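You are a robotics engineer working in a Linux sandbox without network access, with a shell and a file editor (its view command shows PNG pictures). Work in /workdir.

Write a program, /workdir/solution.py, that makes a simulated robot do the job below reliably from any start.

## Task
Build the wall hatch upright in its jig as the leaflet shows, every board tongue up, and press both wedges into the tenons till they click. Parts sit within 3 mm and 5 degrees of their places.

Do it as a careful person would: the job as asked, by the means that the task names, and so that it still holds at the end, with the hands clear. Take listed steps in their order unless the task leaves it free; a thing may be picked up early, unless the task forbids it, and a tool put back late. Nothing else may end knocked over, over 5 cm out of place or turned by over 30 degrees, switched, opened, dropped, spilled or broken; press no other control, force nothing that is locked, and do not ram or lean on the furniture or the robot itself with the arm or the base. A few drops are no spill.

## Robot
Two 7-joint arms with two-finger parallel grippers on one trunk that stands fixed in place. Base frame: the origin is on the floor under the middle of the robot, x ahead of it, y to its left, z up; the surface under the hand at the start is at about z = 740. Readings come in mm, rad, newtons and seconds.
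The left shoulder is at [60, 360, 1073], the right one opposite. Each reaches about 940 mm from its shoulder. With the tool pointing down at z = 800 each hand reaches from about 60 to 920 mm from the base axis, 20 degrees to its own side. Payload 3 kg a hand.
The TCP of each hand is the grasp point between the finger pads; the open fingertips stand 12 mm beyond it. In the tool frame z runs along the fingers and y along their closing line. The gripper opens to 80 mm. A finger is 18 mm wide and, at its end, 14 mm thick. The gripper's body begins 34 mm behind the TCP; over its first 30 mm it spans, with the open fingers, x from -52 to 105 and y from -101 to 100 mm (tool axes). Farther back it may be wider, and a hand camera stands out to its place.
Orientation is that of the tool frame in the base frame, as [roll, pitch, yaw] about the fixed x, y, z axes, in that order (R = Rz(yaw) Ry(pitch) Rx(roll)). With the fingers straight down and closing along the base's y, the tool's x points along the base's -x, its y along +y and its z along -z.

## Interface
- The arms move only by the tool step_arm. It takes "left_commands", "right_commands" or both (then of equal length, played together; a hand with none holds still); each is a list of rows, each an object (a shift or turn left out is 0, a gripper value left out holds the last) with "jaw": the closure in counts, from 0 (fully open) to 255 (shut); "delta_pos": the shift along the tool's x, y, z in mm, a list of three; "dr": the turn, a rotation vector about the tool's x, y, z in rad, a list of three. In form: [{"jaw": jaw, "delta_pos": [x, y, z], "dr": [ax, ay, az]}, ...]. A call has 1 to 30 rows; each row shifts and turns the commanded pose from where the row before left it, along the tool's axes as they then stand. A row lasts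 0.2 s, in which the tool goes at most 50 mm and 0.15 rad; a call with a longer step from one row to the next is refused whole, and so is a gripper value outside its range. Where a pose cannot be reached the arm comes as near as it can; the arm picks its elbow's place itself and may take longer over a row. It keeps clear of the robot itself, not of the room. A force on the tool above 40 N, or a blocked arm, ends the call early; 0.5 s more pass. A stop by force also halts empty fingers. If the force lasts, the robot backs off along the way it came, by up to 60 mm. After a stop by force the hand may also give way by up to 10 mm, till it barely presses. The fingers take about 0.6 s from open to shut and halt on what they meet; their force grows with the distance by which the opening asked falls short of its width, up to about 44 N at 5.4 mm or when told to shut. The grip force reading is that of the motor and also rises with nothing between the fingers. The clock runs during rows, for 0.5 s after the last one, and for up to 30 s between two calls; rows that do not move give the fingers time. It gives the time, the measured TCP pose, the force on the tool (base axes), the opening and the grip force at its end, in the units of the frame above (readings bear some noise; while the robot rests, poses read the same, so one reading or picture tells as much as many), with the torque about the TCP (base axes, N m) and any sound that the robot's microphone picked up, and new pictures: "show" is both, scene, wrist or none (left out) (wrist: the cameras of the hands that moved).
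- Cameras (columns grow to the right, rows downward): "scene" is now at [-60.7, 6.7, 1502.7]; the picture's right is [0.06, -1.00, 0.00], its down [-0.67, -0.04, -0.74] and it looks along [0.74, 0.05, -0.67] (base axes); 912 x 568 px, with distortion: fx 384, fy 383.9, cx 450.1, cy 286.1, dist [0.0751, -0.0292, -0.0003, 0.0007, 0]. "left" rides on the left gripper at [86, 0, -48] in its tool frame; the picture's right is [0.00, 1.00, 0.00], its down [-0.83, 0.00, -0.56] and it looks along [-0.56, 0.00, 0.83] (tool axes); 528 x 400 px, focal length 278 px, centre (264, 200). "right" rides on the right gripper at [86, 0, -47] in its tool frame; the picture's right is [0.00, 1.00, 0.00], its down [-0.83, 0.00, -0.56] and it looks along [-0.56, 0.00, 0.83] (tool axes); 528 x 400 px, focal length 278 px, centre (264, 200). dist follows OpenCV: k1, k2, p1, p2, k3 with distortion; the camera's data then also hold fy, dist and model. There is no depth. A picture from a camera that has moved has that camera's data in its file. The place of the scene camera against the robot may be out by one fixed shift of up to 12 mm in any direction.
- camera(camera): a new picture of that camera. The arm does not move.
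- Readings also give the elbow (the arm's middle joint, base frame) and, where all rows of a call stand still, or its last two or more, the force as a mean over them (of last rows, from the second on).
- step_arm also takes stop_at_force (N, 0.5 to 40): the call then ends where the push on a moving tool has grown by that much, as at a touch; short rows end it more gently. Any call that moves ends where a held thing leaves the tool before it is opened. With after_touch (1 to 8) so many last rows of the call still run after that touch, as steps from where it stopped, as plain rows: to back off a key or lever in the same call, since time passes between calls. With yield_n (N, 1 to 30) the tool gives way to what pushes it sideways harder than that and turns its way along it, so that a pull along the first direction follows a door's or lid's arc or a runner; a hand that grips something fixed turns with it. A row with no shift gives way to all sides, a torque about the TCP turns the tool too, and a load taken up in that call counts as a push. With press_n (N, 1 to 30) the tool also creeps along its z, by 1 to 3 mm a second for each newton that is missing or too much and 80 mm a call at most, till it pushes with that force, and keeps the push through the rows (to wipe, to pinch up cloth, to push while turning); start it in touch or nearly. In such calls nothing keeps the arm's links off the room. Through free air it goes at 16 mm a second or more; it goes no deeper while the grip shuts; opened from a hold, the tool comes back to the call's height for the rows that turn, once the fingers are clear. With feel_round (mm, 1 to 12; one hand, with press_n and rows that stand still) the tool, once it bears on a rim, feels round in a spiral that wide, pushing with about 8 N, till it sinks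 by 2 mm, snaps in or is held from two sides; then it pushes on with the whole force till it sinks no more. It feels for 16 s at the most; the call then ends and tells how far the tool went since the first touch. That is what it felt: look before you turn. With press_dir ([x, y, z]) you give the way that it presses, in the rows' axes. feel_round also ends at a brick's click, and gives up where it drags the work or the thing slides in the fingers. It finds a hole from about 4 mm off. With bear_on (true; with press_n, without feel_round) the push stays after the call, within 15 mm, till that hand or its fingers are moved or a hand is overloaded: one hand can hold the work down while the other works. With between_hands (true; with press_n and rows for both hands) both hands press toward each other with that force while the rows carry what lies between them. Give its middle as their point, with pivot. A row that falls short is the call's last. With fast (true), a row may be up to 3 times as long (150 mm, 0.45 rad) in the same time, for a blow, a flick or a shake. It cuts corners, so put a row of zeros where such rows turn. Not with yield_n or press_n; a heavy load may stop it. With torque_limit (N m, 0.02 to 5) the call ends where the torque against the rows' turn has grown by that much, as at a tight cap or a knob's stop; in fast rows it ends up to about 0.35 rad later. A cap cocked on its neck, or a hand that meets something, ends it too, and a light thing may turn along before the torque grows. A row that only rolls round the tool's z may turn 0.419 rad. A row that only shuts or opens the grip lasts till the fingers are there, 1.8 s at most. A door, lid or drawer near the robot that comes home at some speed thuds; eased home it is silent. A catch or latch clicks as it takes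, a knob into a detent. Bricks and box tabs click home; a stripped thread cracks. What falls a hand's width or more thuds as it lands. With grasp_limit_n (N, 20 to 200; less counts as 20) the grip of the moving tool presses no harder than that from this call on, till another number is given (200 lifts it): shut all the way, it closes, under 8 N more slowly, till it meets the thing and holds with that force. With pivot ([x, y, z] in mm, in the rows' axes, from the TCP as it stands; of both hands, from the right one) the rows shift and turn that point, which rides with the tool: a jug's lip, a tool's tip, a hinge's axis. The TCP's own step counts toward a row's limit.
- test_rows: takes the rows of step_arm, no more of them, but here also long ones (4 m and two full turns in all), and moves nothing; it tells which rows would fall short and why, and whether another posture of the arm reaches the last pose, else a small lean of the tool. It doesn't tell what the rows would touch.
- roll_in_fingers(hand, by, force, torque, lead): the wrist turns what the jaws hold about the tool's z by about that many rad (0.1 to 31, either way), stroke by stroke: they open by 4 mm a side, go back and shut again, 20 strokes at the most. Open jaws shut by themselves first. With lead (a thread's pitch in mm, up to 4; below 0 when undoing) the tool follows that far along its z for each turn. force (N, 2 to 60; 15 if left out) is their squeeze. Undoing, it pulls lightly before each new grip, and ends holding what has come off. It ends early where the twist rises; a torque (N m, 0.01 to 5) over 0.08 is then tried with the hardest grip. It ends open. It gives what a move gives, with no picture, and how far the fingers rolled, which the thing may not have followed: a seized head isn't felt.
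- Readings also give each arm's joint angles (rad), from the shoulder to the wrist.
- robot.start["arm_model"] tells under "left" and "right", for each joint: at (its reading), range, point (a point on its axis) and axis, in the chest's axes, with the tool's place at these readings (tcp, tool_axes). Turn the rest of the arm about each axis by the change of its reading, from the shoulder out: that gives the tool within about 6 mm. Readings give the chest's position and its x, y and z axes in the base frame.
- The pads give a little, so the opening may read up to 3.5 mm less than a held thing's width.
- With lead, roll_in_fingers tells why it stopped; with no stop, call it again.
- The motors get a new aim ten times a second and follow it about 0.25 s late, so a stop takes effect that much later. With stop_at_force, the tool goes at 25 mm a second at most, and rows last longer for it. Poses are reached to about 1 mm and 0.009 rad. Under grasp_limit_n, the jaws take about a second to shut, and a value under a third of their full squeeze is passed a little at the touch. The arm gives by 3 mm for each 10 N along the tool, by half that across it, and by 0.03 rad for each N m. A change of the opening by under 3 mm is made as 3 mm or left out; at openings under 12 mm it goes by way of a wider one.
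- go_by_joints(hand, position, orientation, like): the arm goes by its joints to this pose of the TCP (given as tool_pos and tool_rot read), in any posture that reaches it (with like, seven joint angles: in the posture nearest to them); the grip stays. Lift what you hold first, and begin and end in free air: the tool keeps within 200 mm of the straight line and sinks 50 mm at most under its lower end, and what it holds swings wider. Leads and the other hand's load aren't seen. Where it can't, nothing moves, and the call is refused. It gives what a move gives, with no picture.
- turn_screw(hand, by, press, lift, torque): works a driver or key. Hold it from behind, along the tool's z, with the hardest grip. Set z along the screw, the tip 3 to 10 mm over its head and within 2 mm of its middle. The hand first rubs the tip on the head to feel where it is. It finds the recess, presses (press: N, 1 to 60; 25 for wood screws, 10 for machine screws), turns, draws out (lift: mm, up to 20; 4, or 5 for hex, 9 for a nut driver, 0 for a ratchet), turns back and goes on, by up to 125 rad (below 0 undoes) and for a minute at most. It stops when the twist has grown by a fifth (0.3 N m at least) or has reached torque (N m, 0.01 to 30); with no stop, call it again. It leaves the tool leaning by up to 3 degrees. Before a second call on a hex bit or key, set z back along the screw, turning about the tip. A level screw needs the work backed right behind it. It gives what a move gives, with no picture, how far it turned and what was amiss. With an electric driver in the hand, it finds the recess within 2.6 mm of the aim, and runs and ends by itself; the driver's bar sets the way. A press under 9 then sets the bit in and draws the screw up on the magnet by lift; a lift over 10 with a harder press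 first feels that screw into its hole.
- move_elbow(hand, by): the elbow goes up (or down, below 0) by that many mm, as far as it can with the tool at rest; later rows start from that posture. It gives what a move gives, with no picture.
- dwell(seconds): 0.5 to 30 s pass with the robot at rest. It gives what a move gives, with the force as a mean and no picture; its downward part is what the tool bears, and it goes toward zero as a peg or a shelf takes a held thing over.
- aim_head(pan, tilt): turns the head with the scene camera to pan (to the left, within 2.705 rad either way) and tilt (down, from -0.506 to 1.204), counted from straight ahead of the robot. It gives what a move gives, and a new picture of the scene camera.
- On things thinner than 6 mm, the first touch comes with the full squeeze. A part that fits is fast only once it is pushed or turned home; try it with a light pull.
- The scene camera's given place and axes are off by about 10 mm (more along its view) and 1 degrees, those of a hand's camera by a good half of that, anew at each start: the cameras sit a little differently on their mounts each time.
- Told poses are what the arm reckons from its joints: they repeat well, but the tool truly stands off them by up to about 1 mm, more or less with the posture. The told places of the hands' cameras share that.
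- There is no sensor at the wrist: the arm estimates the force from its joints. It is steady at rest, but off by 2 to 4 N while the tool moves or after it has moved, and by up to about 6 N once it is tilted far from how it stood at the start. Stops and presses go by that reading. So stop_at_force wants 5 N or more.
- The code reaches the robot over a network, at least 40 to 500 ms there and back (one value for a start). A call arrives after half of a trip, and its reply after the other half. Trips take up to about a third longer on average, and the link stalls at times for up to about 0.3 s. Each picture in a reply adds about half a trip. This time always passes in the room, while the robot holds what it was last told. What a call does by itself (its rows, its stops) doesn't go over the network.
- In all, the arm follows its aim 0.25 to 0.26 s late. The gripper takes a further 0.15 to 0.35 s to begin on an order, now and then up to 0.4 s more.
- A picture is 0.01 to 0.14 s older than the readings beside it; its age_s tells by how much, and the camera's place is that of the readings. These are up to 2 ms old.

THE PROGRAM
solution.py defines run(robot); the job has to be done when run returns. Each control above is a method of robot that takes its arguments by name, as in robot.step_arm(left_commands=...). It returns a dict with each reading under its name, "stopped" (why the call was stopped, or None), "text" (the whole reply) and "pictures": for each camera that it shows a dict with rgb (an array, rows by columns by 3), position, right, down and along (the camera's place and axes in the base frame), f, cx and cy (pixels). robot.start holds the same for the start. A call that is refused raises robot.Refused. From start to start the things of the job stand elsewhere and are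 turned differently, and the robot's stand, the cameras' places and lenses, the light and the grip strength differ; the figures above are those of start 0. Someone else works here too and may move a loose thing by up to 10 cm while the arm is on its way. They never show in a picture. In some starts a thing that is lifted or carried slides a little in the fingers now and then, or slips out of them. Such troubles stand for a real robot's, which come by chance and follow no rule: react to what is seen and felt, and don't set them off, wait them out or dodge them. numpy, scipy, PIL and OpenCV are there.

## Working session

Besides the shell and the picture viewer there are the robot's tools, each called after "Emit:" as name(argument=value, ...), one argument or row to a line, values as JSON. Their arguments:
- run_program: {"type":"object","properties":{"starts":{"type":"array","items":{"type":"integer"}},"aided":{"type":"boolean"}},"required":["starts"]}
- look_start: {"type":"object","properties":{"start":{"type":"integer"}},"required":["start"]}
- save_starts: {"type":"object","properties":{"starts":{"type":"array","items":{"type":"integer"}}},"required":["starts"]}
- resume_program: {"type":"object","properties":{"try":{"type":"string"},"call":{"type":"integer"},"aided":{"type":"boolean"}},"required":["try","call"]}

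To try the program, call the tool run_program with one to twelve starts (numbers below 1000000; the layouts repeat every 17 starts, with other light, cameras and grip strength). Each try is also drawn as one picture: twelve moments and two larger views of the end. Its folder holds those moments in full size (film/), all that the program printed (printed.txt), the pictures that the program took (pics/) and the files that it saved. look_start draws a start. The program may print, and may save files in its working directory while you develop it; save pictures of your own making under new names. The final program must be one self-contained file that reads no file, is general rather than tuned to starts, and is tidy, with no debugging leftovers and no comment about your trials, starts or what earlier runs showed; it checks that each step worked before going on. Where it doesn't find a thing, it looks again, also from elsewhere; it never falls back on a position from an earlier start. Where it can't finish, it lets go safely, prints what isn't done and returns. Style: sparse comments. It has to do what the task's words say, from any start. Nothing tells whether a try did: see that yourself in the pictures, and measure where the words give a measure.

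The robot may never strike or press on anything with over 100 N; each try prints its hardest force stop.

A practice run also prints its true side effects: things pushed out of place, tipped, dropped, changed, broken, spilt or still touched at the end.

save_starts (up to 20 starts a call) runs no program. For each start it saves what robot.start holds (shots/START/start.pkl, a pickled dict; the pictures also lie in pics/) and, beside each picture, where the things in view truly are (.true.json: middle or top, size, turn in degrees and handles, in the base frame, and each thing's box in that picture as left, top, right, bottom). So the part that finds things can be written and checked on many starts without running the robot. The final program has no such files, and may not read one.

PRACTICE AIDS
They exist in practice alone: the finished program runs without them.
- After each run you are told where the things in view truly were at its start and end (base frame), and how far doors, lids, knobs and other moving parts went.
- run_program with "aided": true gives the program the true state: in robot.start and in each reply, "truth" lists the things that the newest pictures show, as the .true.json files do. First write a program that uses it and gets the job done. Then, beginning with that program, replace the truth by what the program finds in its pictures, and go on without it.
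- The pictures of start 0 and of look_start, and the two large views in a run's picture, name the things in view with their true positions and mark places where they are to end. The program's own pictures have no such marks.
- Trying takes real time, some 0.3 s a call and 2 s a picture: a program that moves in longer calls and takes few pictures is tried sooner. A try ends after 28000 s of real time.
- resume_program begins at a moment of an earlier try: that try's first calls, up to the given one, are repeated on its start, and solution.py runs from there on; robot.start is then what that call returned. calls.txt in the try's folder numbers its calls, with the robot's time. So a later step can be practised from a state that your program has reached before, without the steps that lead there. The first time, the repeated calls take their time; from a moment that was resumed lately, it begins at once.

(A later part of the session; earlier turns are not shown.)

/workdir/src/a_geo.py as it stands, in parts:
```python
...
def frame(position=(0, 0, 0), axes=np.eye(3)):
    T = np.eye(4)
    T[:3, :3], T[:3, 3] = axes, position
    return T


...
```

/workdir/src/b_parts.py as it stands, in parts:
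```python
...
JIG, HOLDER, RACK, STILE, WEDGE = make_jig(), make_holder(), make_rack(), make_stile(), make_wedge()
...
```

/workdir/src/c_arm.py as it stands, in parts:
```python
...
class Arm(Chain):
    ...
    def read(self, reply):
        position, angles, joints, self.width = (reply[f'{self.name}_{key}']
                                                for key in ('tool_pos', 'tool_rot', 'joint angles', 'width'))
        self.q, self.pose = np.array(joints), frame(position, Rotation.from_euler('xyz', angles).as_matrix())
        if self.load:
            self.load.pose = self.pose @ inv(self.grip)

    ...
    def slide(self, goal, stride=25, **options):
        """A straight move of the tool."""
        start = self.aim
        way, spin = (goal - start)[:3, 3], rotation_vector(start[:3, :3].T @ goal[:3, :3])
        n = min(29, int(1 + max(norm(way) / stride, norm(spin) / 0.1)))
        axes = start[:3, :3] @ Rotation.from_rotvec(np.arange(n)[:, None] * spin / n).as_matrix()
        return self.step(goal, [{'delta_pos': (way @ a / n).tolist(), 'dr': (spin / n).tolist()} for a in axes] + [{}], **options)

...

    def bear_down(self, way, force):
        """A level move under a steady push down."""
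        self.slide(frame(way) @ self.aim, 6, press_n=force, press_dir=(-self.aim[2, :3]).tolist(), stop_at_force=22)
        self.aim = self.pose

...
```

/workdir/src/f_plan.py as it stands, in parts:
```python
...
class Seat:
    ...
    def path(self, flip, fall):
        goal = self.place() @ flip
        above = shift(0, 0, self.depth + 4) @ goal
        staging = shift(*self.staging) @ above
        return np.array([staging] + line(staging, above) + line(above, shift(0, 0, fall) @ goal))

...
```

```bash
cd /workdir && cat src/h_eyes.py
```

```text
# ---------------------------------------------------------------- looking

CALIBRATION = ((0, 80, (0,)), (55, 42, (0,)), (0, 55, (180,)), (0, 75, (90, 270)), (-25, 45, (0,)))
AROUND = ((0, 82, (0, 180)), (-35, 55, (0, 180)), (0, 48, (0, 180)), (55, 55, (0, 180)))
SLIDE_IN_FINGERS = (4, 0.5, 3), (0.8, 2.5, 0.8)
ARM_ERROR = 1.2, 0.15
PLAY_IN_JIG = (0.4, 0.6, 0.3), (0.05, 0.1, 0.14)


class Eyes(Mover):
    """Finds the things on the bench and keeps track of them."""

    def __init__(self, robot):
        super().__init__(robot)
        self.robot, self.jig, self.last_seen = robot, None, None

    def look(self, arm, target, distance, sides):
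        return [arm.shoot() for swing, rise, rolls in sides
                if self.post(arm, self.viewpoints(arm, target, [(distance, swing, rise, roll) for roll in rolls]))]

    def spot_jig(self):
        for pan in (0, 0.5, -0.5):
            picture = self.robot.aim_head(pan=pan, tilt=0.75)['pictures']['scene']
            lens = np.array([[picture['f'], 0, picture['cx']], [0, picture['f'], picture['cy']], [0, 0, 1]])
            straight = cv2.undistort(picture['rgb'], lens, np.array(picture.get('dist', [0] * 5), float))
            view = View({**picture, 'rgb': straight}, told_pose(picture), HAND[:0])
            view.bench_tint = bench_tint(view, self.table)
            if jig := find_fixture([view], JIG, [], self.table):
                return jig
        raise Trouble('the jig is nowhere to be seen')

    def calibrate(self, arm):
        """Works out where the jig stands and how the arm's camera really sits, from several views of the jig."""
        views, tools = [], []
        for distance, side in itertools.product((320, 280, 360), CALIBRATION):
            for view in self.look(arm, self.jig.middle, distance, [side]):
                views.append(view)
                tools.append(arm.pose)
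            if len(views) < 4 or side is not CALIBRATION[-1]:
                continue
            arm.bench_tint = bench_tint(views[0], self.table)
            for view, tool in zip(views, tools):
                view.pose, view.bench_tint = tool @ arm.mount, arm.bench_tint
            if jig := find_fixture(views, JIG, [], self.table):
                doubts = [Doubt(((6, 6, 1), (0, 0, 2)), (jig, jig.pose)), Doubt((7, 0.6), *((view, view.pose) for view in views))]
                fit(views, [jig], doubts + [Doubt((0.5, 0.1), pair) for pair in zip(views, tools)], [])
                if evidence(views, jig, []).convinces:
                    mount = np.mean([inv(tool) @ view.pose for view, tool in zip(views, tools)], 0)
                    arm.mount = aimed(mount[:3, 3], mount[:3, 2], mount[:3, 1])
                    self.jig.pose = jig.pose
                    return views
        raise Trouble(f'the {arm.name} camera does not make out the jig')

    def survey(self):
        for arm in self.arms:
            self.park(arm)
        self.jig = self.spot_jig()
        self.things.append(self.jig)
        views = []
        for arm in self.arms:
            views += self.calibrate(arm)
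            views += self.look(arm, self.jig.middle + 320 * arm.side * Y, 380, AROUND)
            self.park(arm)
        self.table = self.jig.boxes[0, 2, 3] - JIG.size[2] / 2
        for kind in NESTS:
            if fixture := find_fixture(views, kind, self.things, self.table):
                fit(views, [fixture], [Doubt(((3, 3, 0.3), (0, 0, 1.5)), (fixture, fixture.pose))], self.things)
                self.things.append(fixture)
        self.find_missing(views)
        self.map_bench(views)
        self.searching, self.last_seen = False, self.jig.middle

    def map_bench(self, views):
        """Finds the bench's front edge, and fences off whatever is not plain bench behind the jig."""
        grid = bench_grid(self.table)
        free = (from_above(views, PALE, self.table)[0] > 1) | (depth_in(grid + 5 * Z, boxes_of(self.things)) > -25)
        free = cv2.medianBlur(np.uint8(free), 15) > 0
        x, y = grid[:, 0, 0], grid[0, :, 1]
        self.front = np.median(x[free.argmax(0)][free.any(0)]) + 40
        self.sides = np.percentile(y[np.nonzero(free[x < self.jig.middle[0]])[1]], (10, 90))
        backs = np.where(free | (x < self.jig.middle[0] + 100)[:, None], x[-1], x[:, None]).min(0)
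        self.unexplored = [box((backs[n].min(), 1400), (y[n[0]], y[n[-1]] + CELL), (0, self.table + 280))
                           for n in np.array_split(np.arange(len(y)), 16)]

    def find_missing(self, views, likely=()):
        """Looks for the missing parts in the places made for them, then anywhere on the bench."""
        places = [(kinds, t.pose @ pose) for t in self.things for kinds, pose in NESTS.get(t.kind, ())] + list(likely)
        guesses = {Thing(kinds[0], pose): kinds for kinds, pose in places if set(kinds) & set(self.missing())}
        guesses = {guess: kinds for guess, kinds in guesses.items() if all(norm(t.middle - guess.middle) > 10 for t in self.things)}
        for guess, kinds in guesses.items():
            others = self.things + [other for other in guesses if other is not guess]
            readings = {identify(views, Thing(kind, guess.pose), [kind], others) for kind in kinds if kind in self.missing()}
            self.things += [thing for thing in readings if evidence(views, thing, others).proves(thing.kind)][:1]
        region = box((self.front - 50, 1150), 750, (self.table - 5, self.table + 340))
        while self.missing() and (thing := find_part(views, list(self.missing()), self.things, self.bench, region)):
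            self.things.append(thing)

    def look_round(self, spot, distance):
        """Pictures of a spot from sides as different as can be had."""
        around, views = spot + 0.2 * distance * CORNERS * [1, 1, 0], []
        arms = [arm for arm in self.arms if (spot - self.jig.middle)[1] * arm.side > -160]

        def worth(view):
            eye = view.pose[:3, 3]
            novelty = min([0.7] + [norm(eye - other.pose[:3, 3]) / distance for other in views])
            return 2 * novelty + view.shows(around, boxes_of(self.placed.values())).mean() + (eye - spot)[2] / distance / 2

        for arm in arms:
            outlooks = [(distance, RANDOM.uniform(-70, 130), RANDOM.uniform(35, 88), RANDOM.choice([0, 0, 90, 180, 270]))
                        for _ in range(200)]
            found = [(arm.view_from(tool, 80), cost, q, tool) for cost, q, tool in self.viewpoints(arm, spot, outlooks)]
            for _ in range(5 - len(arms)):
                if self.post(arm, [(0.1 * (cost + norm(q - arm.q)) - worth(view), q, tool) for view, cost, q, tool in found]):
                    views.append(arm.shoot())
        return views

    def review(self, views):
        """Corrects the places of the loose parts, and forgets those that are gone."""
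        for part in self.loose():
            before = part.pose
            refit(views, part, self.things)
            verdict = evidence(views, part, self.things)
            if verdict.refutes:
                self.things.remove(part)
            elif not verdict.convinces:
                part.pose = before

    def search(self, seats):
        """Looks for the missing parts, outward from where one was last seen; in full if the seats can't do without."""
        middle, kind = self.jig.middle, seats[0].kind
        near = np.clip(self.last_seen, middle - [150, 500, 0], middle + [120, 500, 0])
        far = [(middle + [x, y, 0], 350) for x in (-100, 120) for y in range(-450, 451, 300)]
        close = [(middle + [x, y, 0], 210) for x in (-120, 30, 150) for y in range(-490, 491, 140)]
        looks = sorted(far + close, key=lambda look: norm(look[0] - near) + (look[1] < 300) * 400 * (kind is not WEDGE))
        likely = [((kind,), seat.place()) for seat in seats]
        self.searching = True
        try:
            for count, (spot, distance) in enumerate([(near, 330), (near, 220), *looks]):
                views = self.look_round(spot, distance)
                if len(views) > 1:
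                    self.review(views)
                    self.find_missing(views, likely)
                if not self.missing() or count > 0 and self.loose(kind):
                    return
        finally:
            self.searching = False
        raise Unfinishable(f'can not find the {kind.name}')

    def check_pick(self, arm, part):
        view, turns = arm.shoot(), np.array([0.6, 0.6, 1]) * (0.7 + 80 / part.kind.size.max())
        fit([view], [part], [Doubt(((2, 2, 0.8), turns), (part, frame(part.middle)))], self.things, tries=12)
        if not evidence([view], part, self.things)._replace(short_edges=np.nan).convinces:
            raise Lost(part)

    def watch(self, observer, part, references, doubts, views, tolerance, keep_clear=HAND[:0], at_least=0):
        """Adds views until they should tell, within the tolerance, where a part's marks are against the nearest references."""
        marks = carry(part.pose, part.kind.marks)
        things = [part] + [t for t in references if t in self.things]
        nearest = [max(things[1:], key=lambda t: depth_in(mark, t.boxes), default=references[0]) for mark in marks]
        G = np.concatenate([motion(mark[None], part, doubts) - motion(mark[None], other, doubts) for mark, other in zip(marks, nearest)])

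        def spread(*more):
            H = np.eye(G.shape[2]) + sum(information(view, things, doubts, self.things) for view in more) + known
            return np.sqrt((G @ inv(H) * G).sum((1, 2)).max())

        def in_sight(view):
            share = view.shows(around, boxes_of(t for t in self.things if t not in things)).mean()
            return share - norm(view.pose[:3, 3] - marks.mean(0)) / 1000

        around = (marks[:, None] + 15 * CORNERS).reshape(-1, 3)
        for count in range(max(2, at_least)):
            known = sum(information(view, things, doubts, self.things) for view in views)
            if count >= at_least and spread() < tolerance:
                return
            options = []
            if clearance(observer.body, keep_clear) > 20:
                options.append((max(spread(observer.view_from(observer.pose, observer.width)) / tolerance, 0.8) - 0.1, None, None))
            if not options or options[0][0] > 0.9 or count or at_least > 1:
                outlooks = [(130 + RANDOM.uniform(0, 18) ** 2, RANDOM.uniform(-50, 90), RANDOM.uniform(10, 75),
                             RANDOM.choice([0, 0, 0, 90, 180, 270])) for _ in range(300)]
                found = [(observer.view_from(tool, 80), cost, q, tool)
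                         for cost, q, tool in self.viewpoints(observer, marks.mean(0) - 10 * Z, outlooks, keep_clear)]
                found.sort(key=lambda option: 0.03 * option[1] - in_sight(option[0]) + RANDOM.uniform(0, 0.3))
                options = options[:not count] + [(max(spread(view) / tolerance, 0.8) + 0.03 * cost, q, tool)
                                                 for view, cost, q, tool in found[:30]]
            if self.post(observer, options):
                views.append(observer.shoot())

    def play_of(self, supports, *riders):
        """The doubts about placed parts: the whole has play in the jig, and each part in its joints."""
        parts = [t for t in supports if t is not self.jig]
        whole = Doubt(PLAY_IN_JIG, *((t, self.jig.pose) for t in (*parts, *riders)))
        return [whole] + [Doubt(leeway(t.kind, 0.25), (t, t.pose)) for t in parts if t.kind is not TONGUED_RAIL]

    def measure(self, arm, supports=(), tolerance=2.8, keep_clear=None, stay=False):
        """Finds how the load sits in the hand and against its supports; tells whether it was made out.

        With stay, the other hand looks from where it is.
        """
        part, own = arm.load, arm.shoot()
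        views, keep_clear = [own] + [arm.other.shoot() for _ in range(stay)], arm.body if keep_clear is None else keep_clear
        doubts = [Doubt(SLIDE_IN_FINGERS, (part, arm.pose)), Doubt(ARM_ERROR, (part, arm.pose), (own, arm.pose)), *self.play_of(supports)]
        for attempt in range(1 if stay else 3):
            if not stay:
                self.watch(arm.other, part, supports or [own], doubts, views, tolerance, keep_clear, 2 * bool(attempt))
            before = {owner: owner.pose for owner in (*supports, *views)}
            readings = []
            for pose in self.poses_in_hand(arm, views):
                for owner in before:
                    owner.pose = before[owner]
                part.pose = pose
                fit(views, [part, *supports], doubts + [wobble(view) for view in views], self.things)
                verdict = evidence(views, part, self.things)
                readings.append((verdict.odds - 15 * bool(readings), verdict, {t: t.pose for t in (part, *supports)}))
                if verdict.convinces and not verdict.short_edges < 0.42:
                    break
            _, verdict, poses = max(readings, key=lambda reading: reading[0])
            for owner, pose in (before | poses if verdict.convinces else before).items():
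                owner.pose = pose
            if verdict.convinces:
                if supports and not stay:
                    self.check_way_round(views, part, verdict)
                arm.grip = inv(part.pose) @ arm.pose
                return True
        part.pose = arm.pose @ inv(arm.grip)
        return False

    def check_way_round(self, views, part, verdict):
        """Corrects a part's pose if it looks clearly more like one that is turned over."""
        others = [t for t in self.things if t is not part]
        best = identify(views, part, [part.kind], others)
        if gap_between(best, part.pose) > 10 and evidence(views, best, others).merit > 1.15 * verdict.merit + 10:
            part.pose = best.pose

    def poses_in_hand(self, arm, views):
        """Yields the expected pose of the load, then others that the pictures suggest."""
        yield arm.pose @ inv(arm.grip)
        known = [t for t in self.things if t is not arm.load]
        clues = [Clues(view, arm.load.kind.colour, known) for view in views]
        for angles, shifts in ((range(-10, 11), range(-9, 10, 3)), (range(-80, 81, 2), (0,))):
            slips = np.array([turn(Y, a) @ shift(x, 0, z) for a in angles for x in shifts for z in range(-9, 10, 3)])
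            yield from best_guesses(clues, arm.load.kind, arm.pose @ slips @ inv(arm.grip), count=2)

    def locate_seated(self, part, supports, observer, looks):
        """Measures a part that was let go in its seat."""
        doubts = [Doubt(((0.6, 0.6, 4), (1.2, 0.6, 0.6)), (part, part.pose @ frame(part.kind.marks.mean(0))))]
        doubts += self.play_of(supports, part)
        views, expected = [], part.pose
        for attempt in range(2):
            self.watch(observer, part, supports, doubts, views, 1.3, observer.other.body, looks + attempt)
            part.pose = expected
            fit(views, [part, *supports], doubts + [wobble(view) for view in views], self.things)
            if evidence(views, part, self.things).convinces:
                return
        raise Lost(part)
```

```bash
cd /workdir && cat src/i_job.py debug.py
```

```text
# ---------------------------------------------------------------- the job

ENTRY, SEATED, PRESSED_HOME = 12, 2.0, 3.0
GOES_PER_SEAT, GOES_PER_GRIP = 24, 4


def level(pose, like):
    """The pose's place and long axis, upright and heading as the other pose."""
    return aimed(pose[:3, 3], Z, pose[:3, 1] * np.sign(pose[:3, 1] @ like[:3, 1]))


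class Job(Eyes):
    def __init__(self, robot):
        super().__init__(robot)
        self.steps, self.fumbles = list(self.leaflet()), 0

    def leaflet(self):
        """The leaflet's steps; the seats within one may be filled in any order."""
        placed, stiles = self.placed, ['left stile', 'right stile']

        def on_rail(side):
            offset = shift(0, side * (MORTISE_Y + TENON_Y), RAIL_HEIGHT) @ turn(Z, 90 + 90 * side)
            return lambda: level(placed['bottom rail'].pose, self.jig.pose) @ offset

        def between_stiles(z):
            def place():
                left, right = (carry(placed[name].pose, [0, TENON_Y, STILE_BODY]) for name in stiles)
                return aimed((left + right) / 2 + Z * z, Z, left - right)
            return place

        def in_tenon(name):
            return lambda: level(placed[name].pose @ shift(0, TENON_Y, STILE_BODY + HEAD - 20), self.jig.pose)

        yield [Seat('bottom rail', TONGUED_RAIL, lambda: self.jig.pose, JIG_WALL, ['jig'])]
        yield [Seat(name, STILE, on_rail(side), FOOT, ['bottom rail', 'jig']) for name, side in zip(stiles, (1, -1))]
        for n, kind in enumerate([PALE_BOARD] * 4 + [SLOTTED_BOARD, PALE_BOARD]):
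            depth, falls = STILE_BODY - n * BOARD_HEIGHT, (0, 20, 40) if n < 3 else (0,)
            yield [Seat(f'board {n + 1}', kind, between_stiles(-depth), depth, stiles, (-40, 0, 1), falls)]
        yield [Seat('top rail', GROOVED_RAIL, between_stiles(0), HEAD, stiles)]
        yield [Seat(name.replace('stile', 'wedge'), WEDGE, in_tenon(name), 20, [name, 'top rail'], falls=(0, 6))
               for name in stiles]

    def supports(self, seat):
        return [self.placed.get(name, self.jig) for name in seat.supports]

    def clicked(self):
        return any(sound in arm.heard for arm in self.arms for sound in ('snap', 'click'))

    def pick(self, seats):
        """Takes a part for the seats, first of all one that lies against the work; gives the arm that holds it."""
        parts, work = self.loose(seats[0].kind), boxes_of([self.jig, *self.placed.values()])
        parts = [part for part in parts if clearance(part.boxes, work) < 10] or parts
        for squeeze in (0, 4)[:1 + self.setbacks % 2]:
            if self.fumbles < 3 and (plan := self.plan_pick(parts, seats, 1.0 + self.fumbles - squeeze)):
                return self.grasp(*plan, SLACK - squeeze)
        self.fumbles = 0
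        plan = self.plan_nudge(parts, seats)
        if plan:
            self.nudge(*plan)
        raise Lost(plan[0] if plan else parts[0])

    def grasp(self, part, arm, i, tilt, q, slack):
        grip, width, above = part.kind.grips[i], part.kind.widths[i], shift(0, 0, self.lift_for(part))
        self.travel(arm, q, above @ tilted(part.pose @ grip, tilt))
        arm.jaws(width + abs(tilt) / 2 + slack)
        self.check_pick(arm, part)
        tool = tilted(part.pose @ grip, tilt)
        arm.slide(above @ tool, stride=15)
        arm.slide(tool, stop_at_force=12)
        self.fumbles += 1
        if norm((arm.pose - tool)[:3, 3]) < 3:
            arm.jaws(0)
            if -3.5 < arm.width - width < 2 + abs(tilt) / 2:
                arm.hold(part, grip)
                arm.heard = arm.other.heard = ''
                self.lift(arm, above @ tool)
                self.fumbles = 0
                return arm
            arm.jaws(width + abs(tilt) / 2 + slack)
        arm.slide(above @ tool)
        raise Lost(part)

    def lift(self, arm, top):
        """Lifts the load; from the edge of the arm's reach it is also drawn in, where there is room."""
        clear, drawn_in = shift(0, 0, 18) @ arm.aim, shift(-min(arm.load.middle[0] - self.jig.middle[0], 100)) @ top
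        gaps = clearance(np.array([clear, *line(clear, drawn_in, 6)])[:, None] @ arm.on_tool, self.obstacles(arm.load))
        if (top - drawn_in)[0, 3] > 40 and gaps.min() > 4:
            arm.slide(clear, stride=9)
            top = drawn_in
        arm.slide(top, stride=12)

    def nudge(self, part, pose, press, on_top):
        """Pushes or drags a part over the bench with the fingertips."""
        arm, q, path = press
        arm.jaws(0)
        self.travel(arm, q, path[0])
        if not on_top:
            if arm.lower(path[2, 2, 3], 9) < 2 and arm.slide(path[-2], stop_at_force=12):
                part.pose = pose
        elif arm.lower(path[2, 2, 3] - 10, 9, stride=2) > 1:
            arm.bear_down((path[-2] - path[2])[:3, 3], 8)
            part.pose = pose
        arm.slide(shift(0, 0, HOVER) @ arm.aim)

    def put_down(self, arm):
        tool, q = self.plan_rest(arm)
        self.travel(arm, q, shift(0, 0, HOVER) @ tool)
        arm.lower(tool[2, 3] - 4, 8, stride=2)
        arm.load = None
        arm.jaws(arm.width + SLACK)
        arm.slide(shift(0, 0, HOVER) @ tool)

    def hand_over(self, giver, seats):
        part, taker = giver.load, giver.other
        pose, i, q_giver, q_taker = self.plan_handover(giver, seats)
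        grip, width, back = part.kind.grips[i], part.kind.widths[i], shift(0, 0, -HOVER)
        self.travel(giver, q_giver, pose @ giver.grip)
        self.travel(taker, q_taker, pose @ grip @ back)
        taker.jaws(width + SLACK + 6)
        if not self.measure(giver, stay=True) or gap_between(part, pose) > 15:
            taker.slide(taker.aim @ back, stop_at_force=10)
            return
        tool = part.pose @ grip
        taker.slide(tool @ back, stride=15)
        if taker.slide(tool, stop_at_force=12):
            taker.jaws(0)
            if abs(taker.width - width) < 3:
                taker.hold(part, inv(part.pose) @ taker.pose)
                giver.load = None
                giver.jaws(giver.width + SLACK + 6)
                giver.slide(giver.aim @ back)
                return
            taker.jaws(width + SLACK + 6)
        taker.slide(tool @ back)

    def insert(self, arm, seat, q, flip, fall):
        part, staging = arm.load, seat.path(flip, fall)[0]
        self.travel(arm, q, staging @ arm.grip)
        body = arm.boxes(arm.q, arm.on_tool, arm.pose)
        way = [body] + [frame(Z * z - seat.staging) @ body for z in (0, -seat.depth / 2, -seat.depth)]
        made_out = self.measure(arm, self.supports(seat), 0.8, np.concatenate(way))
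        if not made_out or gap_between(part, staging) > (4 if part.kind is WEDGE else 8):
            return
        staging, goal = seat.path(flip, fall)[0] @ arm.grip, seat.place() @ flip @ arm.grip
        above = shift(0, 0, seat.depth + 4) @ goal
        arm.slide(staging, stride=10)
        try:
            if not (arm.slide(above, stop_at_force=10) and self.enter(arm, seat, goal[2, 3], fall)):
                arm.slide(shift(0, 0, above[2, 3] - arm.aim[2, 3]) @ arm.aim, stride=10)
                arm.slide(staging)
                return
            arm.load, part.pose = None, seat.place() @ flip
            arm.jaws(arm.width + SLACK + 3)
        finally:
            if not arm.load:
                arm.slide(way_out(arm.aim, above[2, 3] - arm.aim[2, 3]))
        self.confirm(seat, part, arm.other)

    def enter(self, arm, seat, bottom, fall):
        """Takes the load down into its seat, feeling for the way where it is caught; tells whether to let it go."""
        part, entered = arm.load, bottom + seat.depth - ENTRY
        if arm.lower(entered, 9) > 3:
            arm.feel_in()
            if arm.lower(entered, 9) > 3:
                return False
        if len(part.kind.marks) > 1 or fall:
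            expected = carry(part.pose, part.kind.marks)
            if not self.measure(arm, self.supports(seat), stay=True):
                return False
            slip = carry(part.pose, part.kind.marks) - expected
            if slip[:, 2].max() > 5 or part.kind is WEDGE and norm(slip) > 4:
                return False
        if arm.lower(bottom + (fall or -3), 16) + fall > min(50, seat.depth - ENTRY + 3):
            return False
        if part.kind is WEDGE and not fall and not self.clicked():
            arm.lower(bottom - 12, 30, stride=1)
        return True

    def confirm(self, seat, part, observer):
        """Checks that a part sits in its seat, and presses it home where it stands proud. A wedge has to click."""
        for attempt in range(5):
            if part.kind is WEDGE and self.clicked():
                return self.accept(seat, part)
            self.locate_seated(part, self.supports(seat), observer, 1 + bool(attempt))
            heights = seat.heights(part)
            if not seat.holds(part):
                break
            if part.kind is not WEDGE and heights.max() < (SEATED if attempt < 2 else PRESSED_HOME):
                return self.accept(seat, part)
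            if 0 < attempt < 4:
                observer = self.press_home(part, part.kind.marks[heights.argmax()], heights.max()) or observer
        seat.misfits += 1
        raise Lost(part)

    def accept(self, seat, part):
        """Books a part as placed; the joints tell where the placed parts are better than the last pictures."""
        self.placed[seat.name], self.setbacks = part, 0
        for filled in (seat for step in self.steps for seat in step if seat.name in self.placed):
            self.placed[filled.name].pose = filled.home(self.placed[filled.name])

    def press_home(self, part, mark, proud):
        """Presses a part down with shut fingertips, as near to a mark as they get; gives the hand that stayed free."""
        end = part.kind.middle * Z + mark * Y
        points = np.linspace(end * [1, 0.9, 1], part.kind.middle, 5) if len(part.kind.marks) > 1 else end[None]
        if press := self.plan_press(part, carry(part.pose, points), -proud * Z):
            arm, q, path = press
            arm.jaws(0)
            self.travel(arm, q, path[0])
            arm.lower(path[-2, 2, 3] - 12, 30 if part.kind is WEDGE else 18, stride=2)
            arm.slide(path[0])
            return arm.other
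        return None

    def advance(self, seats):
        """One go at getting a part nearer to one of the seats."""
        arm = next((arm for arm in self.arms if arm.load), None)
        if not arm:
            if self.missing():
                self.search(seats)
            for seat, part in itertools.product(seats, self.loose(seats[0].kind)):
                if seat.holds(part) and seat.misfits < 2:
                    return self.confirm(seat, part, self.arms[int(part.middle[1] < 0)])
            arm = self.pick(seats)
            for seat in seats:
                seat.misfits = 0
        part, arm.goes = arm.load, arm.goes + 1
        if arm.goes > GOES_PER_GRIP:
            self.put_down(arm)
            raise Lost(part)
        if not self.measure(arm):
            raise Trouble(f'can not make out the {part.kind.name} in the {arm.name} hand')
        options = [(seat, *self.rate_placings(arm, part, seat, arm.grip[None], [arm.width])) for seat in seats]
        seat, costs, starts, ways = min(options, key=lambda option: option[1][0])
        if np.isfinite(costs[0]):
            return self.insert(arm, seat, starts[0], *ways[0])
        return self.hand_over(arm, seats)

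    def fill(self, step):
        """Keeps at one step of the leaflet until its seats are filled."""
        reason = 'it does not go in'
        for go in itertools.count():
            seats = [seat for seat in step if seat.name not in self.placed]
            if not seats:
                return
            if go == GOES_PER_SEAT * len(step):
                raise Unfinishable(f'gave up on the {seats[0].name}: {reason}')
            try:
                self.advance(seats)
            except Trouble as trouble:
                reason = trouble
                self.setbacks += 1
                if isinstance(trouble, Lost):
                    self.last_seen = trouble.thing.middle
                    self.things.remove(trouble.thing)

    def let_go(self):
        """Puts down what the hands still hold and takes them clear."""
        for arm in self.arms:
            with contextlib.suppress(Trouble):
                if arm.load:
                    self.put_down(arm)
        for arm in self.arms:
            with contextlib.suppress(Trouble):
                self.park(arm)


def run(robot):
    job = Job(robot)
    try:
        job.survey()
        for step in job.steps:
            job.fill(step)
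    except (Trouble, Unfinishable, robot.Refused) as reason:
        undone = [seat.name for step in job.steps for seat in step if seat.name not in job.placed]
        print(f'Stopped, {reason}. Not done: {", ".join(undone)}.')
    else:
        print('The hatch is built and both wedges have clicked.')
    job.let_go()


# ======== development harness (not part of the final program)
import sys, pickle, builtins, time, traceback
_log = open('log.txt', 'w', buffering=1)
np.set_printoptions(precision=2, suppress=True, linewidth=250)
def log(*a): builtins.print(*a, file=_log)
def print(*a): log(*a); builtins.print(*a)
def six(T): return np.r_[T[:3, 3], np.degrees(rotation_vector(T[:3, :3]))].round(1)
class D: calls = 0; job = None; truth = None; truths = {}; clock = 0; events = []; t0 = time.process_time()
def brief(x):
    if isinstance(x, Thing): return f'{x.kind.name}{x.middle.round(1)}'
    if isinstance(x, (Arm, Seat, Kind)): return x.name
    if isinstance(x, Evidence): return 'E(%d %.2f %.2f %.2f)' % x
    if isinstance(x, np.ndarray): return str(x[:3, 3].round(1)) if x.shape == (4, 4) else str(x.round(1)) if x.size < 4 else '.'
    if isinstance(x, (list, tuple)): return '[' + ' '.join(brief(y) for y in x[:4]) + (f' ..{len(x)}]' if len(x) > 4 else ']')
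    if isinstance(x, float): return '%.1f' % x
    return str(x) if isinstance(x, (int, np.integer, str, bool, type(None))) else '.'
def traced(cls, name, after=False):
    f = getattr(cls, name); static = isinstance(cls.__dict__.get(name), staticmethod)
    def g(*a, **k):
        head = name + ' ' + ' '.join(brief(x) for x in (*a[0 if static or cls is Arm else 1:], *k.values()))
        if not after: log('>', D.calls, head)
        try: r = f(*a, **k)
        except Exception as e:
            if not getattr(e, 'told', 0):
                e.told = 1; log('!!', D.calls, name, type(e).__name__, e); D.events.append(f'{D.calls}:{name}:{e}')
                if not isinstance(e, (Trouble, Unfinishable)): log(traceback.format_exc())
            raise
        if after: log('=', D.calls, head, '->', brief(r))
        return r
    setattr(cls, name, staticmethod(g) if static else g)
for n in 'survey calibrate search look_round grasp nudge put_down hand_over insert confirm press_home check_pick locate_seated let_go'.split(): traced(Job, n)
traced(Job, 'enter', True); traced(Arm, 'lower', True); traced(Planner, 'plan_pick', True); traced(Planner, 'plan_nudge', True)
_feel = Arm.feel_in
def feel_in(self): D.events.append(f'{D.calls}:feel {self.load.kind.name}'); _feel(self)
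Arm.feel_in = feel_in
_measure = Job.measure
def measure(self, arm, *a, **k):
    log('>', D.calls, 'measure', arm.name, brief(a[:2]), k); g = arm.grip; t = time.process_time()
    try: ok = _measure(self, arm, *a, **k)
    except Trouble as e:
        if not getattr(e, 'told', 0): e.told = 1; log('!!', e); D.events.append(f'{D.calls}:measure:{e}')
        raise
    if not ok: log('!!', D.calls, 'not made out'); D.events.append(f'{D.calls}:not made out {arm.load.kind.name}'); return ok
    if norm(rotation_vector((inv(arm.grip) @ g)[:3, :3])) > 2: D.events.append(f'{D.calls}:FLIP')
    log('  in hand change', six(inv(arm.grip) @ g), brief(arm.load), '%.1fs' % (time.process_time() - t))
    for t in D.truth or []:
        if norm(arm.load.middle - t['centre']) < 15: log('   truth', t['name'], t['centre'], t['yaw'], t['tilt'])
    return ok
Job.measure = measure
_evidence = evidence
def evidence(views, thing, others):
    r = _evidence(views, thing, others)
    if sys._getframe(1).f_code.co_name not in ('<lambda>', '<dictcomp>') and not (sys._getframe(1).f_code.co_name == 'find_part' and r.speaks_against): log('   ', len(views), 'views', brief(thing), brief(r))
    return r
_accept = Job.accept
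def accept(self, seat, part):
    log('PLACED', seat.name, six(inv(seat.home(part)) @ part.pose), 'cpu %.0f' % (time.process_time() - D.t0)); _accept(self, seat, part)
Job.accept = accept
_fm = Job.find_missing
def find_missing(self, views, *a):
    old = list(self.things); _fm(self, views, *a)
    for t in self.things:
        if t not in old and len(old) > 8:
            near = min(D.truths.values(), key=lambda u: norm(t.middle - u['centre']), default=None)
            log('  FOUND', brief(t), 'span', unit(t.span).round(2), 'up', t.pose[2, :3].round(2), near and (near['name'], near['centre'], near['yaw'], near['tilt']))
    if self.missing(): log('  still missing', [k.name for k in self.missing()], [(u['name'], u['centre'], u['yaw'], u['tilt']) for u in D.truths.values() if all(norm(t.middle - u['centre']) > 8 for t in self.things)])
Job.find_missing = find_missing
_nudge = Job.nudge
def nudge(self, part, pose, press, on_top):
    way = (press[2][-2] - press[2][2])[:3, 3]; D.events.append(f"{D.calls}:{on_top and 'drag' or 'push'}")
    log('  NUDGE', on_top, 'from', part.middle.round(), unit(part.span).round(2), 'press', press[2][2][:3, 3].round(), press[2][2][:3, 2].round(2), 'way', way.round(), 'to', carry(pose, part.kind.middle).round(), unit(Thing(part.kind, pose).span).round(2)); _nudge(self, part, pose, press, on_top)
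Job.nudge = nudge
_search = Job.search
def search(self, seats): D.truths = {}; return _search(self, seats)
Job.search = search
class Spy:
    def __init__(s, robot): s.robot, s.start, s.Refused = robot, robot.start, robot.Refused
    def __getattr__(s, name):
        def f(**k):
            SABOTAGE(s, name, k)
            try: r = getattr(s.robot, name)(**k)
            except s.Refused as e: log('REFUSED', name, e); raise
            D.calls += 1; D.clock = r.get('clock', D.clock)
            odd = {a: b for a, b in r.items() if a not in s.start and 'mean' not in a and 'allow' not in a and a != 'truth'}
            if name == 'camera':
                D.truth = r.get('truth'); J = D.job; D.truths.update({tuple(u['centre']): u for u in D.truth or []})
                p = dict(r['pictures'][k['camera']]); p['rgb'] = cv2.imencode('.png', p['rgb'])[1]
                pickle.dump(dict(cam=k['camera'], picture=p, truth=D.truth, things=[(t.kind.name, t.pose) for t in J.things], front=J.front, sides=J.sides, table=J.table, unexplored=J.unexplored, placed={n: J.things.index(t) for n, t in J.placed.items()},
                    arms={a.name: dict(q=a.q, pose=a.pose, width=a.width, mount=a.mount, tint=a.bench_tint, load=J.things.index(a.load) if a.load else None) for a in J.arms}),
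                    open('%03d_%s.pkl' % (D.calls, k['camera']), 'wb'))
                log('     ', D.calls, 'shot', k['camera'])
            else:
                h = k.get('hand') or ('left' if 'left_commands' in k else 'right')
                log('     ', D.calls, r['clock'], h[0], name[:4], r[h + '_tool_pos'], 'w', r[h + '_width'], r[h + '_wrist_force'], np.array(r[h + '_joint angles']), str(odd or '')[:260])
                if name == 'go_by_joints' and r['stopped'] and 'left the tool' not in r['stopped']: D.events.append(f'{D.calls}:BUMP {r["stopped"][:40]}')
            return r
        return f
_init = Job.__init__
def init(self, robot): D.job = self; _init(self, robot)
Job.__init__ = init
_run = run
def SABOTAGE(spy, name, k): pass
def run(robot):
    try: _run(Spy(robot))
    finally: print('calls', D.calls, 'clock', D.clock, 'cpu %.0f' % (time.process_time() - D.t0), '; '.join(e.replace('lost track of a', 'lost')[:50] for e in D.events[:24]))
```

```bash
cd /workdir && cat exp8.py; ls runs | tail -4; ls runs/025* ; cat runs/025*/printed.txt | head -40; cat torture.py; cat ev.py fo.py | head -60
```

```text
def run(robot):
    J = Job(Spy(robot)); arm = J.arms[0]; J.searching = False; J.unexplored = []
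    def go(T):
        c, q = J.rate(arm, T[None, None], hand_boxes(0), J.obstacles()); J.travel(arm, q[0], T)
    arm.jaws(0)
    go(aimed((762, 212, 850), -Z, Y))
    arm.lower(760, 9, 2); arm.bear_down(-X * 110, 8); arm.slide(shift(0, 0, 80) @ arm.aim)
    go(aimed((660, 130, 830), -Z, Y))
    arm.lower(740, 9, 2); arm.bear_down(-Y * 200, 8); arm.slide(shift(0, 0, 80) @ arm.aim)
024_start21
024_start22
024_start25
025_start14
calls.txt
film
film.png
log.txt
pics
printed.txt
solution.py

# ======== forced drops, to practise the recovery
class T: rng = None; load = None; plan = None; count = collections.Counter()
CHANCE = {'wedge': 0.95, 'pale board': 0.08, 'slotted board': 0.1, 'grooved rail': 0.1, 'stile': 0.15, 'tongued rail': 0.1}
def SABOTAGE(spy, name, k):
    J = D.job
    if T.rng is None: T.rng = np.random.default_rng(int(abs(np.sum(spy.start['left_tool_pos'])) * 1000))
    arm = next((a for a in J.arms if a.load), None)
    if not arm: T.load = None; return
    if arm.load is not T.load:
        T.load = arm.load; key = len(J.placed); T.count[key] += 1
        T.plan = None
        if T.rng.random() < CHANCE.get(arm.load.kind.name, 0.5) * (1, 0.3, 0)[min(T.count[key] - 1, 2)]:
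            T.plan = T.rng.choice([0, 0.15, 0.4, 1.0], p=[0.5, 0.2, 0.15, 0.15]) * T.rng.uniform(0.3, 1.5)
    if T.plan is None or name != 'go_by_joints' or k['hand'] != arm.name: return
    if T.plan > 1: T.plan -= 1; return
    r = spy.robot
    if T.plan:
        q = arm.q + T.plan * (np.array(k['like']) - arm.q); P = arm.reach(q)
        try: arm.read(r.go_by_joints(hand=arm.name, position=P[:3, 3].tolist(), orientation=roll_pitch_yaw(P), like=q.tolist()))
        except r.Refused: pass
    T.plan = None
    r.step_arm(**{arm.name + '_commands': [{'jaw': round(255 * (1 - (arm.width + 7) / 80))}, {}]})
    reply = r.step_arm(**{arm.name + '_commands': [{'jaw': 255}]})
    log('DROP', D.calls, brief(arm.load)); D.events.append(f'{D.calls}:DROP'); arm.read(reply); arm.aim = arm.pose
    arm.take_in(reply)
#!/usr/bin/env python
# ev.py run [from to]: main events only
import sys,re
run=sys.argv[1]; a,b=(int(sys.argv[2]),int(sys.argv[3])) if len(sys.argv)>2 else (0,9999); c=0
for l in open(f'/workdir/runs/{run}/log.txt'):
    l=re.sub(r' +',' ',l).replace('[ ','[').strip(); w=l.split()
    if not w: continue
    n=w[1] if w[0] in('>','=','!!','DROP') and len(w)>1 else w[0]
    if n.isdigit() and w[1:2]!=['views']: c=int(n)
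    if not a<=c<=b: continue
    if w[0] in('DROP','NUDGE','FOUND','still','!!','PLACED') or w[0]=='=' and w[2].startswith('plan') or w[0]=='>' and w[2] in('hand_over','put_down','press_home') or 'stopped' in l and 'go_b' in l:
        l=re.sub(r'plan_(pick|nudge) .* ->',r'\1',l).replace('hatch board','').replace('lost track of a','lost').replace('z-axis','z').replace('x-axis','x')
        print(l[:190])
#!/usr/bin/env python
import sys,re,glob,numpy as np
rows=[]
for f in sorted(sum((glob.glob(f'/workdir/runs/{r}*/log.txt') for r in sys.argv[1:]),[])):
    ev={}; c=0
    for l in open(f):
        l=re.sub(r' +',' ',l).replace('[ ','[').strip(); w=l.split()
        if w and w[0].isdigit() and w[1]!='views': c=int(w[0])
        m=re.match(r'(\d+) views (.*?\]) (E.*)',l)
        if m: ev[m[2]]=(m[1],m[3])
        m=re.match(r"FOUND (.*?)\[(.*?)\].*\('(.*?)', \[(.*?)\]",l)
        if m:
            p=np.array(m[2].split(),float); t=np.array(m[4].split(','),float)
            rows.append((np.linalg.norm(p-t)>7,f.split('/')[-2][4:],c,m[1],p.round().astype(int).tolist(),*ev.get(f'{m[1]}[{m[2]}]',('?','?'))))
for r in rows:
    if r[0]: print('BAD',*r[1:])
for k in sorted({r[3] for r in rows}):
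    E=np.array([[float(x) for x in r[-1][2:-1].split()] for r in rows if not r[0] and r[3]==k and r[-1]!='?'])
    if len(E): print(k,len(E),'min',np.nanmin(E,0),'10%',np.nanpercentile(E,10,0).round(2),'median',np.nanmedian(E,0))
```

```bash
cd /workdir && cut -c1-330 runs/025_start14/log.txt | head -30; grep -h -A4 "NUDGE True" runs/023*/log.txt | grep " step" | cut -c1-90 | head -40
```

```text
      1 2.0 l step [507.2, 239.5, 1025.2] w 0.0 [0.3, -0.2, 0.0] [ 0.15 -0.2   0.11  2.42  0.03  0.92  0.24] 
      2 4.1 l go_b [653.5, 217.5, 970.7] w 0.0 [-0.2, 1.2, 1.3] [0.19 0.29 0.04 1.95 0.03 0.9  0.21] 
      3 6.0 l go_b [761.6, 211.6, 850.6] w 0.0 [0.1, 0.3, 0.4] [ 0.23  0.78 -0.03  1.49  0.03  0.87  0.19] 
      4 11.3 l step [762.4, 211.7, 791.9] w 0.0 [0.0, 0.4, 0.4] [ 0.23  0.89 -0.03  1.46  0.04  0.79  0.19] {'stopped in row 21 (left hand)': "the force on the tool changed by as much as was asked; the commanded pose now lies on the row's line, as far along as the tool got"}
= 4 lower left 760 9 2 -> 31.9
      5 13.1 l step [750.6, 211.8, 791.7] w 0.0 [0.5, -0.8, 1.3] [ 0.24  0.85 -0.03  1.53  0.03  0.75  0.19] {'stopped in row 4 (left hand)': "the force on the tool changed by as much as was asked; the commanded pose now lies on the row's line, as far along as the tool got"}
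      6 15.1 l step [750.7, 212.1, 871.6] w 0.0 [0.7, 0.0, 0.0] [ 0.24  0.71 -0.03  1.56  0.03  0.87  0.19] 
      7 16.7 l go_b [659.8, 129.6, 830.3] w 0.0 [0.6, 0.6, 0.6] [ 0.38  0.61 -0.02  1.85  0.01  0.68  0.36] 
      8 23.2 l step [659.9, 129.7, 752.3] w 0.0 [0.8, 1.3, 0.4] [ 0.38  0.78 -0.01  1.8   0.01  0.56  0.36] {'stopped in row 28 (left hand)': "the force on the tool changed by as much as was asked; the commanded pose now lies on the row's line, as far along as the tool got"}
= 8 lower left 740 9 2 -> 12.3
      9 27.1 l step [660.1, 73.2, 752.3] w 0.0 [-0.2, 3.7, 1.3] [ 0.46  0.83 -0.01  1.7   0.    0.62  0.45] {'stopped in row 11 (left hand)': "the force on the tool changed by as much as was asked; the commanded pose now lies on the row's line, as far along as the tool got"}
      10 29.1 l step [660.2, 72.6, 831.5] w 0.0 [0.0, 0.2, 0.4] [ 0.46  0.67 -0.01  1.74  0.    0.74  0.45] 
```

```bash
cd /workdir && cp -r src src_bak6 && python - <<'E'
import re
p='src/c_arm.py'; s=open(p).read()
s=s.replace('''    def bear_down(self, way, force):
        """A level move under a steady push down."""
        self.slide(frame(way) @ self.aim, 6, press_n=force, press_dir=(-self.aim[2, :3]).tolist(), stop_at_force=22)
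''','''    def bear_down(self, way, force, **options):
        """A level move under a steady push down."""
        self.slide(frame(way) @ self.aim, 6, press_n=force, press_dir=(-self.aim[2, :3]).tolist(), **options)
''')
open(p,'w').write(s)
p='src/i_job.py'; s=open(p).read()
s=s.replace('''            arm.bear_down((path[-2] - path[2])[:3, 3], 8)
''','''            guard = {'stop_at_force': 22} if part.kind is WEDGE else {}
            arm.bear_down((path[-2] - path[2])[:3, 3], 8, **guard)
''')
open(p,'w').write(s)
E
awk 'length>120{c[FILENAME]++} END{for(f in c) print f,c[f]}' src/*.py; python -m black --version; python -m autopep8 --version; python -m pycodestyle --version; python -m pyflakes --version; python -m yapf --version; python --version; awk 'length>120{print FILENAME":"FNR": "$0}' src/*.py
```

```text
src/h_eyes.py 11
src/f_plan.py 9
src/b_parts.py 2
src/c_arm.py 1
src/e_find.py 9
src/g_move.py 2
src/d_fit.py 9
Python 3.13.15
src/b_parts.py:38:     """What one sort of thing looks like, the room it takes, where it can be gripped and which marks on it lead the way in."""
src/b_parts.py:107:         kind = Kind(name, BROWN, [box(*body), box(*tongue)], [block(*body), block(*tongue, bevel=1, beside='-x+x')], cuts, marks)
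src/c_arm.py:161:         return self.step(goal, [{'delta_pos': (way @ a / n).tolist(), 'dr': (spin / n).tolist()} for a in axes] + [{}], **options)
src/d_fit.py:55:         slopes = np.column_stack([normals * self.focal, -(normals * (pixels[n] - self.centre)).sum(1)]) / depths[:, None]
src/d_fit.py:57:         return Outline(points[n], pixels[n], normals, slopes @ self.pose[:3, :3].T, abs(kind.tangents[n] @ kind.length) > 0.9, rim)
src/d_fit.py:63:         profiles = sum(sample(self.smooth, across + k * normals[:, None, ::-1] * [1, -1]) for k in (-3, -1.5, 0, 1.5, 3))
src/d_fit.py:139:     return (line.pixels_per_mm[:, None] @ (motion(line.points, thing, doubts) - motion(line.points, view, doubts)))[:, 0]
src/d_fit.py:163:         lines = [(view, thing, view.outline(thing, {*things, *others}, 9 if reach > 6 else 5)) for view in views for thing in things]
src/d_fit.py:169:         places, strengths = map(np.concatenate, zip(*(view.edges_near(line.pixels, line.normals, near) for view, _, line in lines)))
src/d_fit.py:186:         return self.long_edges < 0.33 or self.short_edges < 0.22 or self.colour < (0.3 if self.long_edges > 0.55 else 0.75)
src/d_fit.py:202:     """The log odds that the pictures show a thing, and the shares of its edges and colour that show (nan: out of sight)."""
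src/d_fit.py:215:     return Evidence(odds, *(np.mean(shares) if len(shares) > 7 else np.nan for shares in (long_edges, short_edges, colour)))
src/e_find.py:23:         maps.append(cv2.GaussianBlur(cv2.dilate(edge_strength(slope - 1.5 * crosswise) * ridge, np.ones((3, 3))), (0, 0), 0.7))
src/e_find.py:39:         coloured = cv2.dilate(cv2.medianBlur(np.uint8(matches(view.tints - view.bench_tint, colour)), 3), np.ones((7, 7)))
src/e_find.py:57:         return self.odds[bins, np.int32(v.clip(0, view.size[1] + 1)), np.int32(u.clip(0, view.size[0] + 1))] / np.float32(50)
src/e_find.py:66:         return ~kind.contains(kind.points[n, None] + ways[:, None, None] * np.geomspace(0.3, 200, 14)[:, None]).any(2) * (1 - 0.7 * facing)
src/e_find.py:69:     weights = showing(slice(None), OUTLOOKS[:30]).mean(0) ** 2 * np.where(lengthwise, 2 / lengthwise.sum(), 1 / (~lengthwise).sum())
src/e_find.py:103:         merit[(norm(np.cross(lines - middles[i], ways[i]), axis=2).max(1) < 2) & (norm(middles - middles[i], axis=1) < longest / 2)] = 0
src/e_find.py:157:     fit(views, [thing], [Doubt(leeway(thing.kind, mm), (thing, thing.pose @ frame(thing.kind.middle)))], others, tries=6)
src/e_find.py:163:     return min(norm(carry(thing.pose @ flip, corners) - carry(pose, corners), axis=1).max() for flip in thing.kind.flips)
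src/e_find.py:215:     """For each cell of a level grid over the bench, how many views show the colour there, and how many show the cell."""
src/f_plan.py:49:     """The poses that a part goes through when it is drawn along by a point, at a share of its length from the middle."""
src/f_plan.py:54:     moves[:, :3, :3], moves[:, :3, 3] = Rotation.from_rotvec(np.outer(swings, Z)).as_matrix(), held + np.outer(steps, way)
src/f_plan.py:231:         return self.plan_press(part, spot[None], way + 6 * ahead, np.degrees(np.arctan2(way[1], way[0])) + np.arange(4) * 90)
src/f_plan.py:237:             lack = np.minimum(lack, np.where(np.isfinite(to_go[arm]), np.maximum(SPARE_REACH - arm.spare_reach(tools), 0), np.inf))
src/f_plan.py:296:         middles = RANDOM.uniform([self.front + 20, -90, self.table + 130], [self.front + 110, 90, self.table + 300], (len(poses), 3))
src/f_plan.py:301:         giving, q_giver = self.rate(giver, (poses @ giver.grip)[:, None] @ backs, hand_boxes(giver.width), fixed, 15, 30)
src/f_plan.py:306:                 taking, q_taker = self.rate(taker, (poses @ kind.grips[i])[:, None] @ backs[::-1], hand_boxes(60), fixed, 15, 30)
src/f_plan.py:316:         draws = RANDOM.uniform([self.front + 50, self.sides[0], 0, -60], [REACH - 80, self.sides[1], 360, 60], (1500, 4))
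src/f_plan.py:360:             vias = arm.q + blend * (goal - arm.q) + spread * RANDOM.uniform(0.3, 1, (240, 1)) * RANDOM.normal(size=(240, 7))
src/g_move.py:15:             stops += list(np.linspace(a, b, 1 + int(np.ceil((abs(b - a) * [1, 1, 1, 1, 0.6, 0.6, 0.4]).max() / 0.8)))[1:])
src/g_move.py:34:         An outlook is (distance, swing, rise, roll); the swing counts from the robot's side of the target toward the arm's.
src/h_eyes.py:47:                 doubts = [Doubt(((6, 6, 1), (0, 0, 2)), (jig, jig.pose)), Doubt((7, 0.6), *((view, view.pose) for view in views))]
src/h_eyes.py:91:         guesses = {guess: kinds for guess, kinds in guesses.items() if all(norm(t.middle - guess.middle) > 10 for t in self.things)}
src/h_eyes.py:94:             readings = {identify(views, Thing(kind, guess.pose), [kind], others) for kind in kinds if kind in self.missing()}
src/h_eyes.py:108:             return 2 * novelty + view.shows(around, boxes_of(self.placed.values())).mean() + (eye - spot)[2] / distance / 2
src/h_eyes.py:111:             outlooks = [(distance, RANDOM.uniform(-70, 130), RANDOM.uniform(35, 88), RANDOM.choice([0, 0, 90, 180, 270]))
src/h_eyes.py:115:                 if self.post(arm, [(0.1 * (cost + norm(q - arm.q)) - worth(view), q, tool) for view, cost, q, tool in found]):
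src/h_eyes.py:158:         """Adds views until they should tell, within the tolerance, where a part's marks are against the nearest references."""
src/h_eyes.py:162:         G = np.concatenate([motion(mark[None], part, doubts) - motion(mark[None], other, doubts) for mark, other in zip(marks, nearest)])
src/h_eyes.py:179:                 options.append((max(spread(observer.view_from(observer.pose, observer.width)) / tolerance, 0.8) - 0.1, None, None))
src/h_eyes.py:203:         views, keep_clear = [own] + [arm.other.shoot() for _ in range(stay)], arm.body if keep_clear is None else keep_clear
src/h_eyes.py:204:         doubts = [Doubt(SLIDE_IN_FINGERS, (part, arm.pose)), Doubt(ARM_ERROR, (part, arm.pose), (own, arm.pose)), *self.play_of(supports)]
python3.13: No module named black
python3.13: No module named autopep8
python3.13: No module named pycodestyle
python3.13: No module named pyflakes
python3.13: No module named yapf
```

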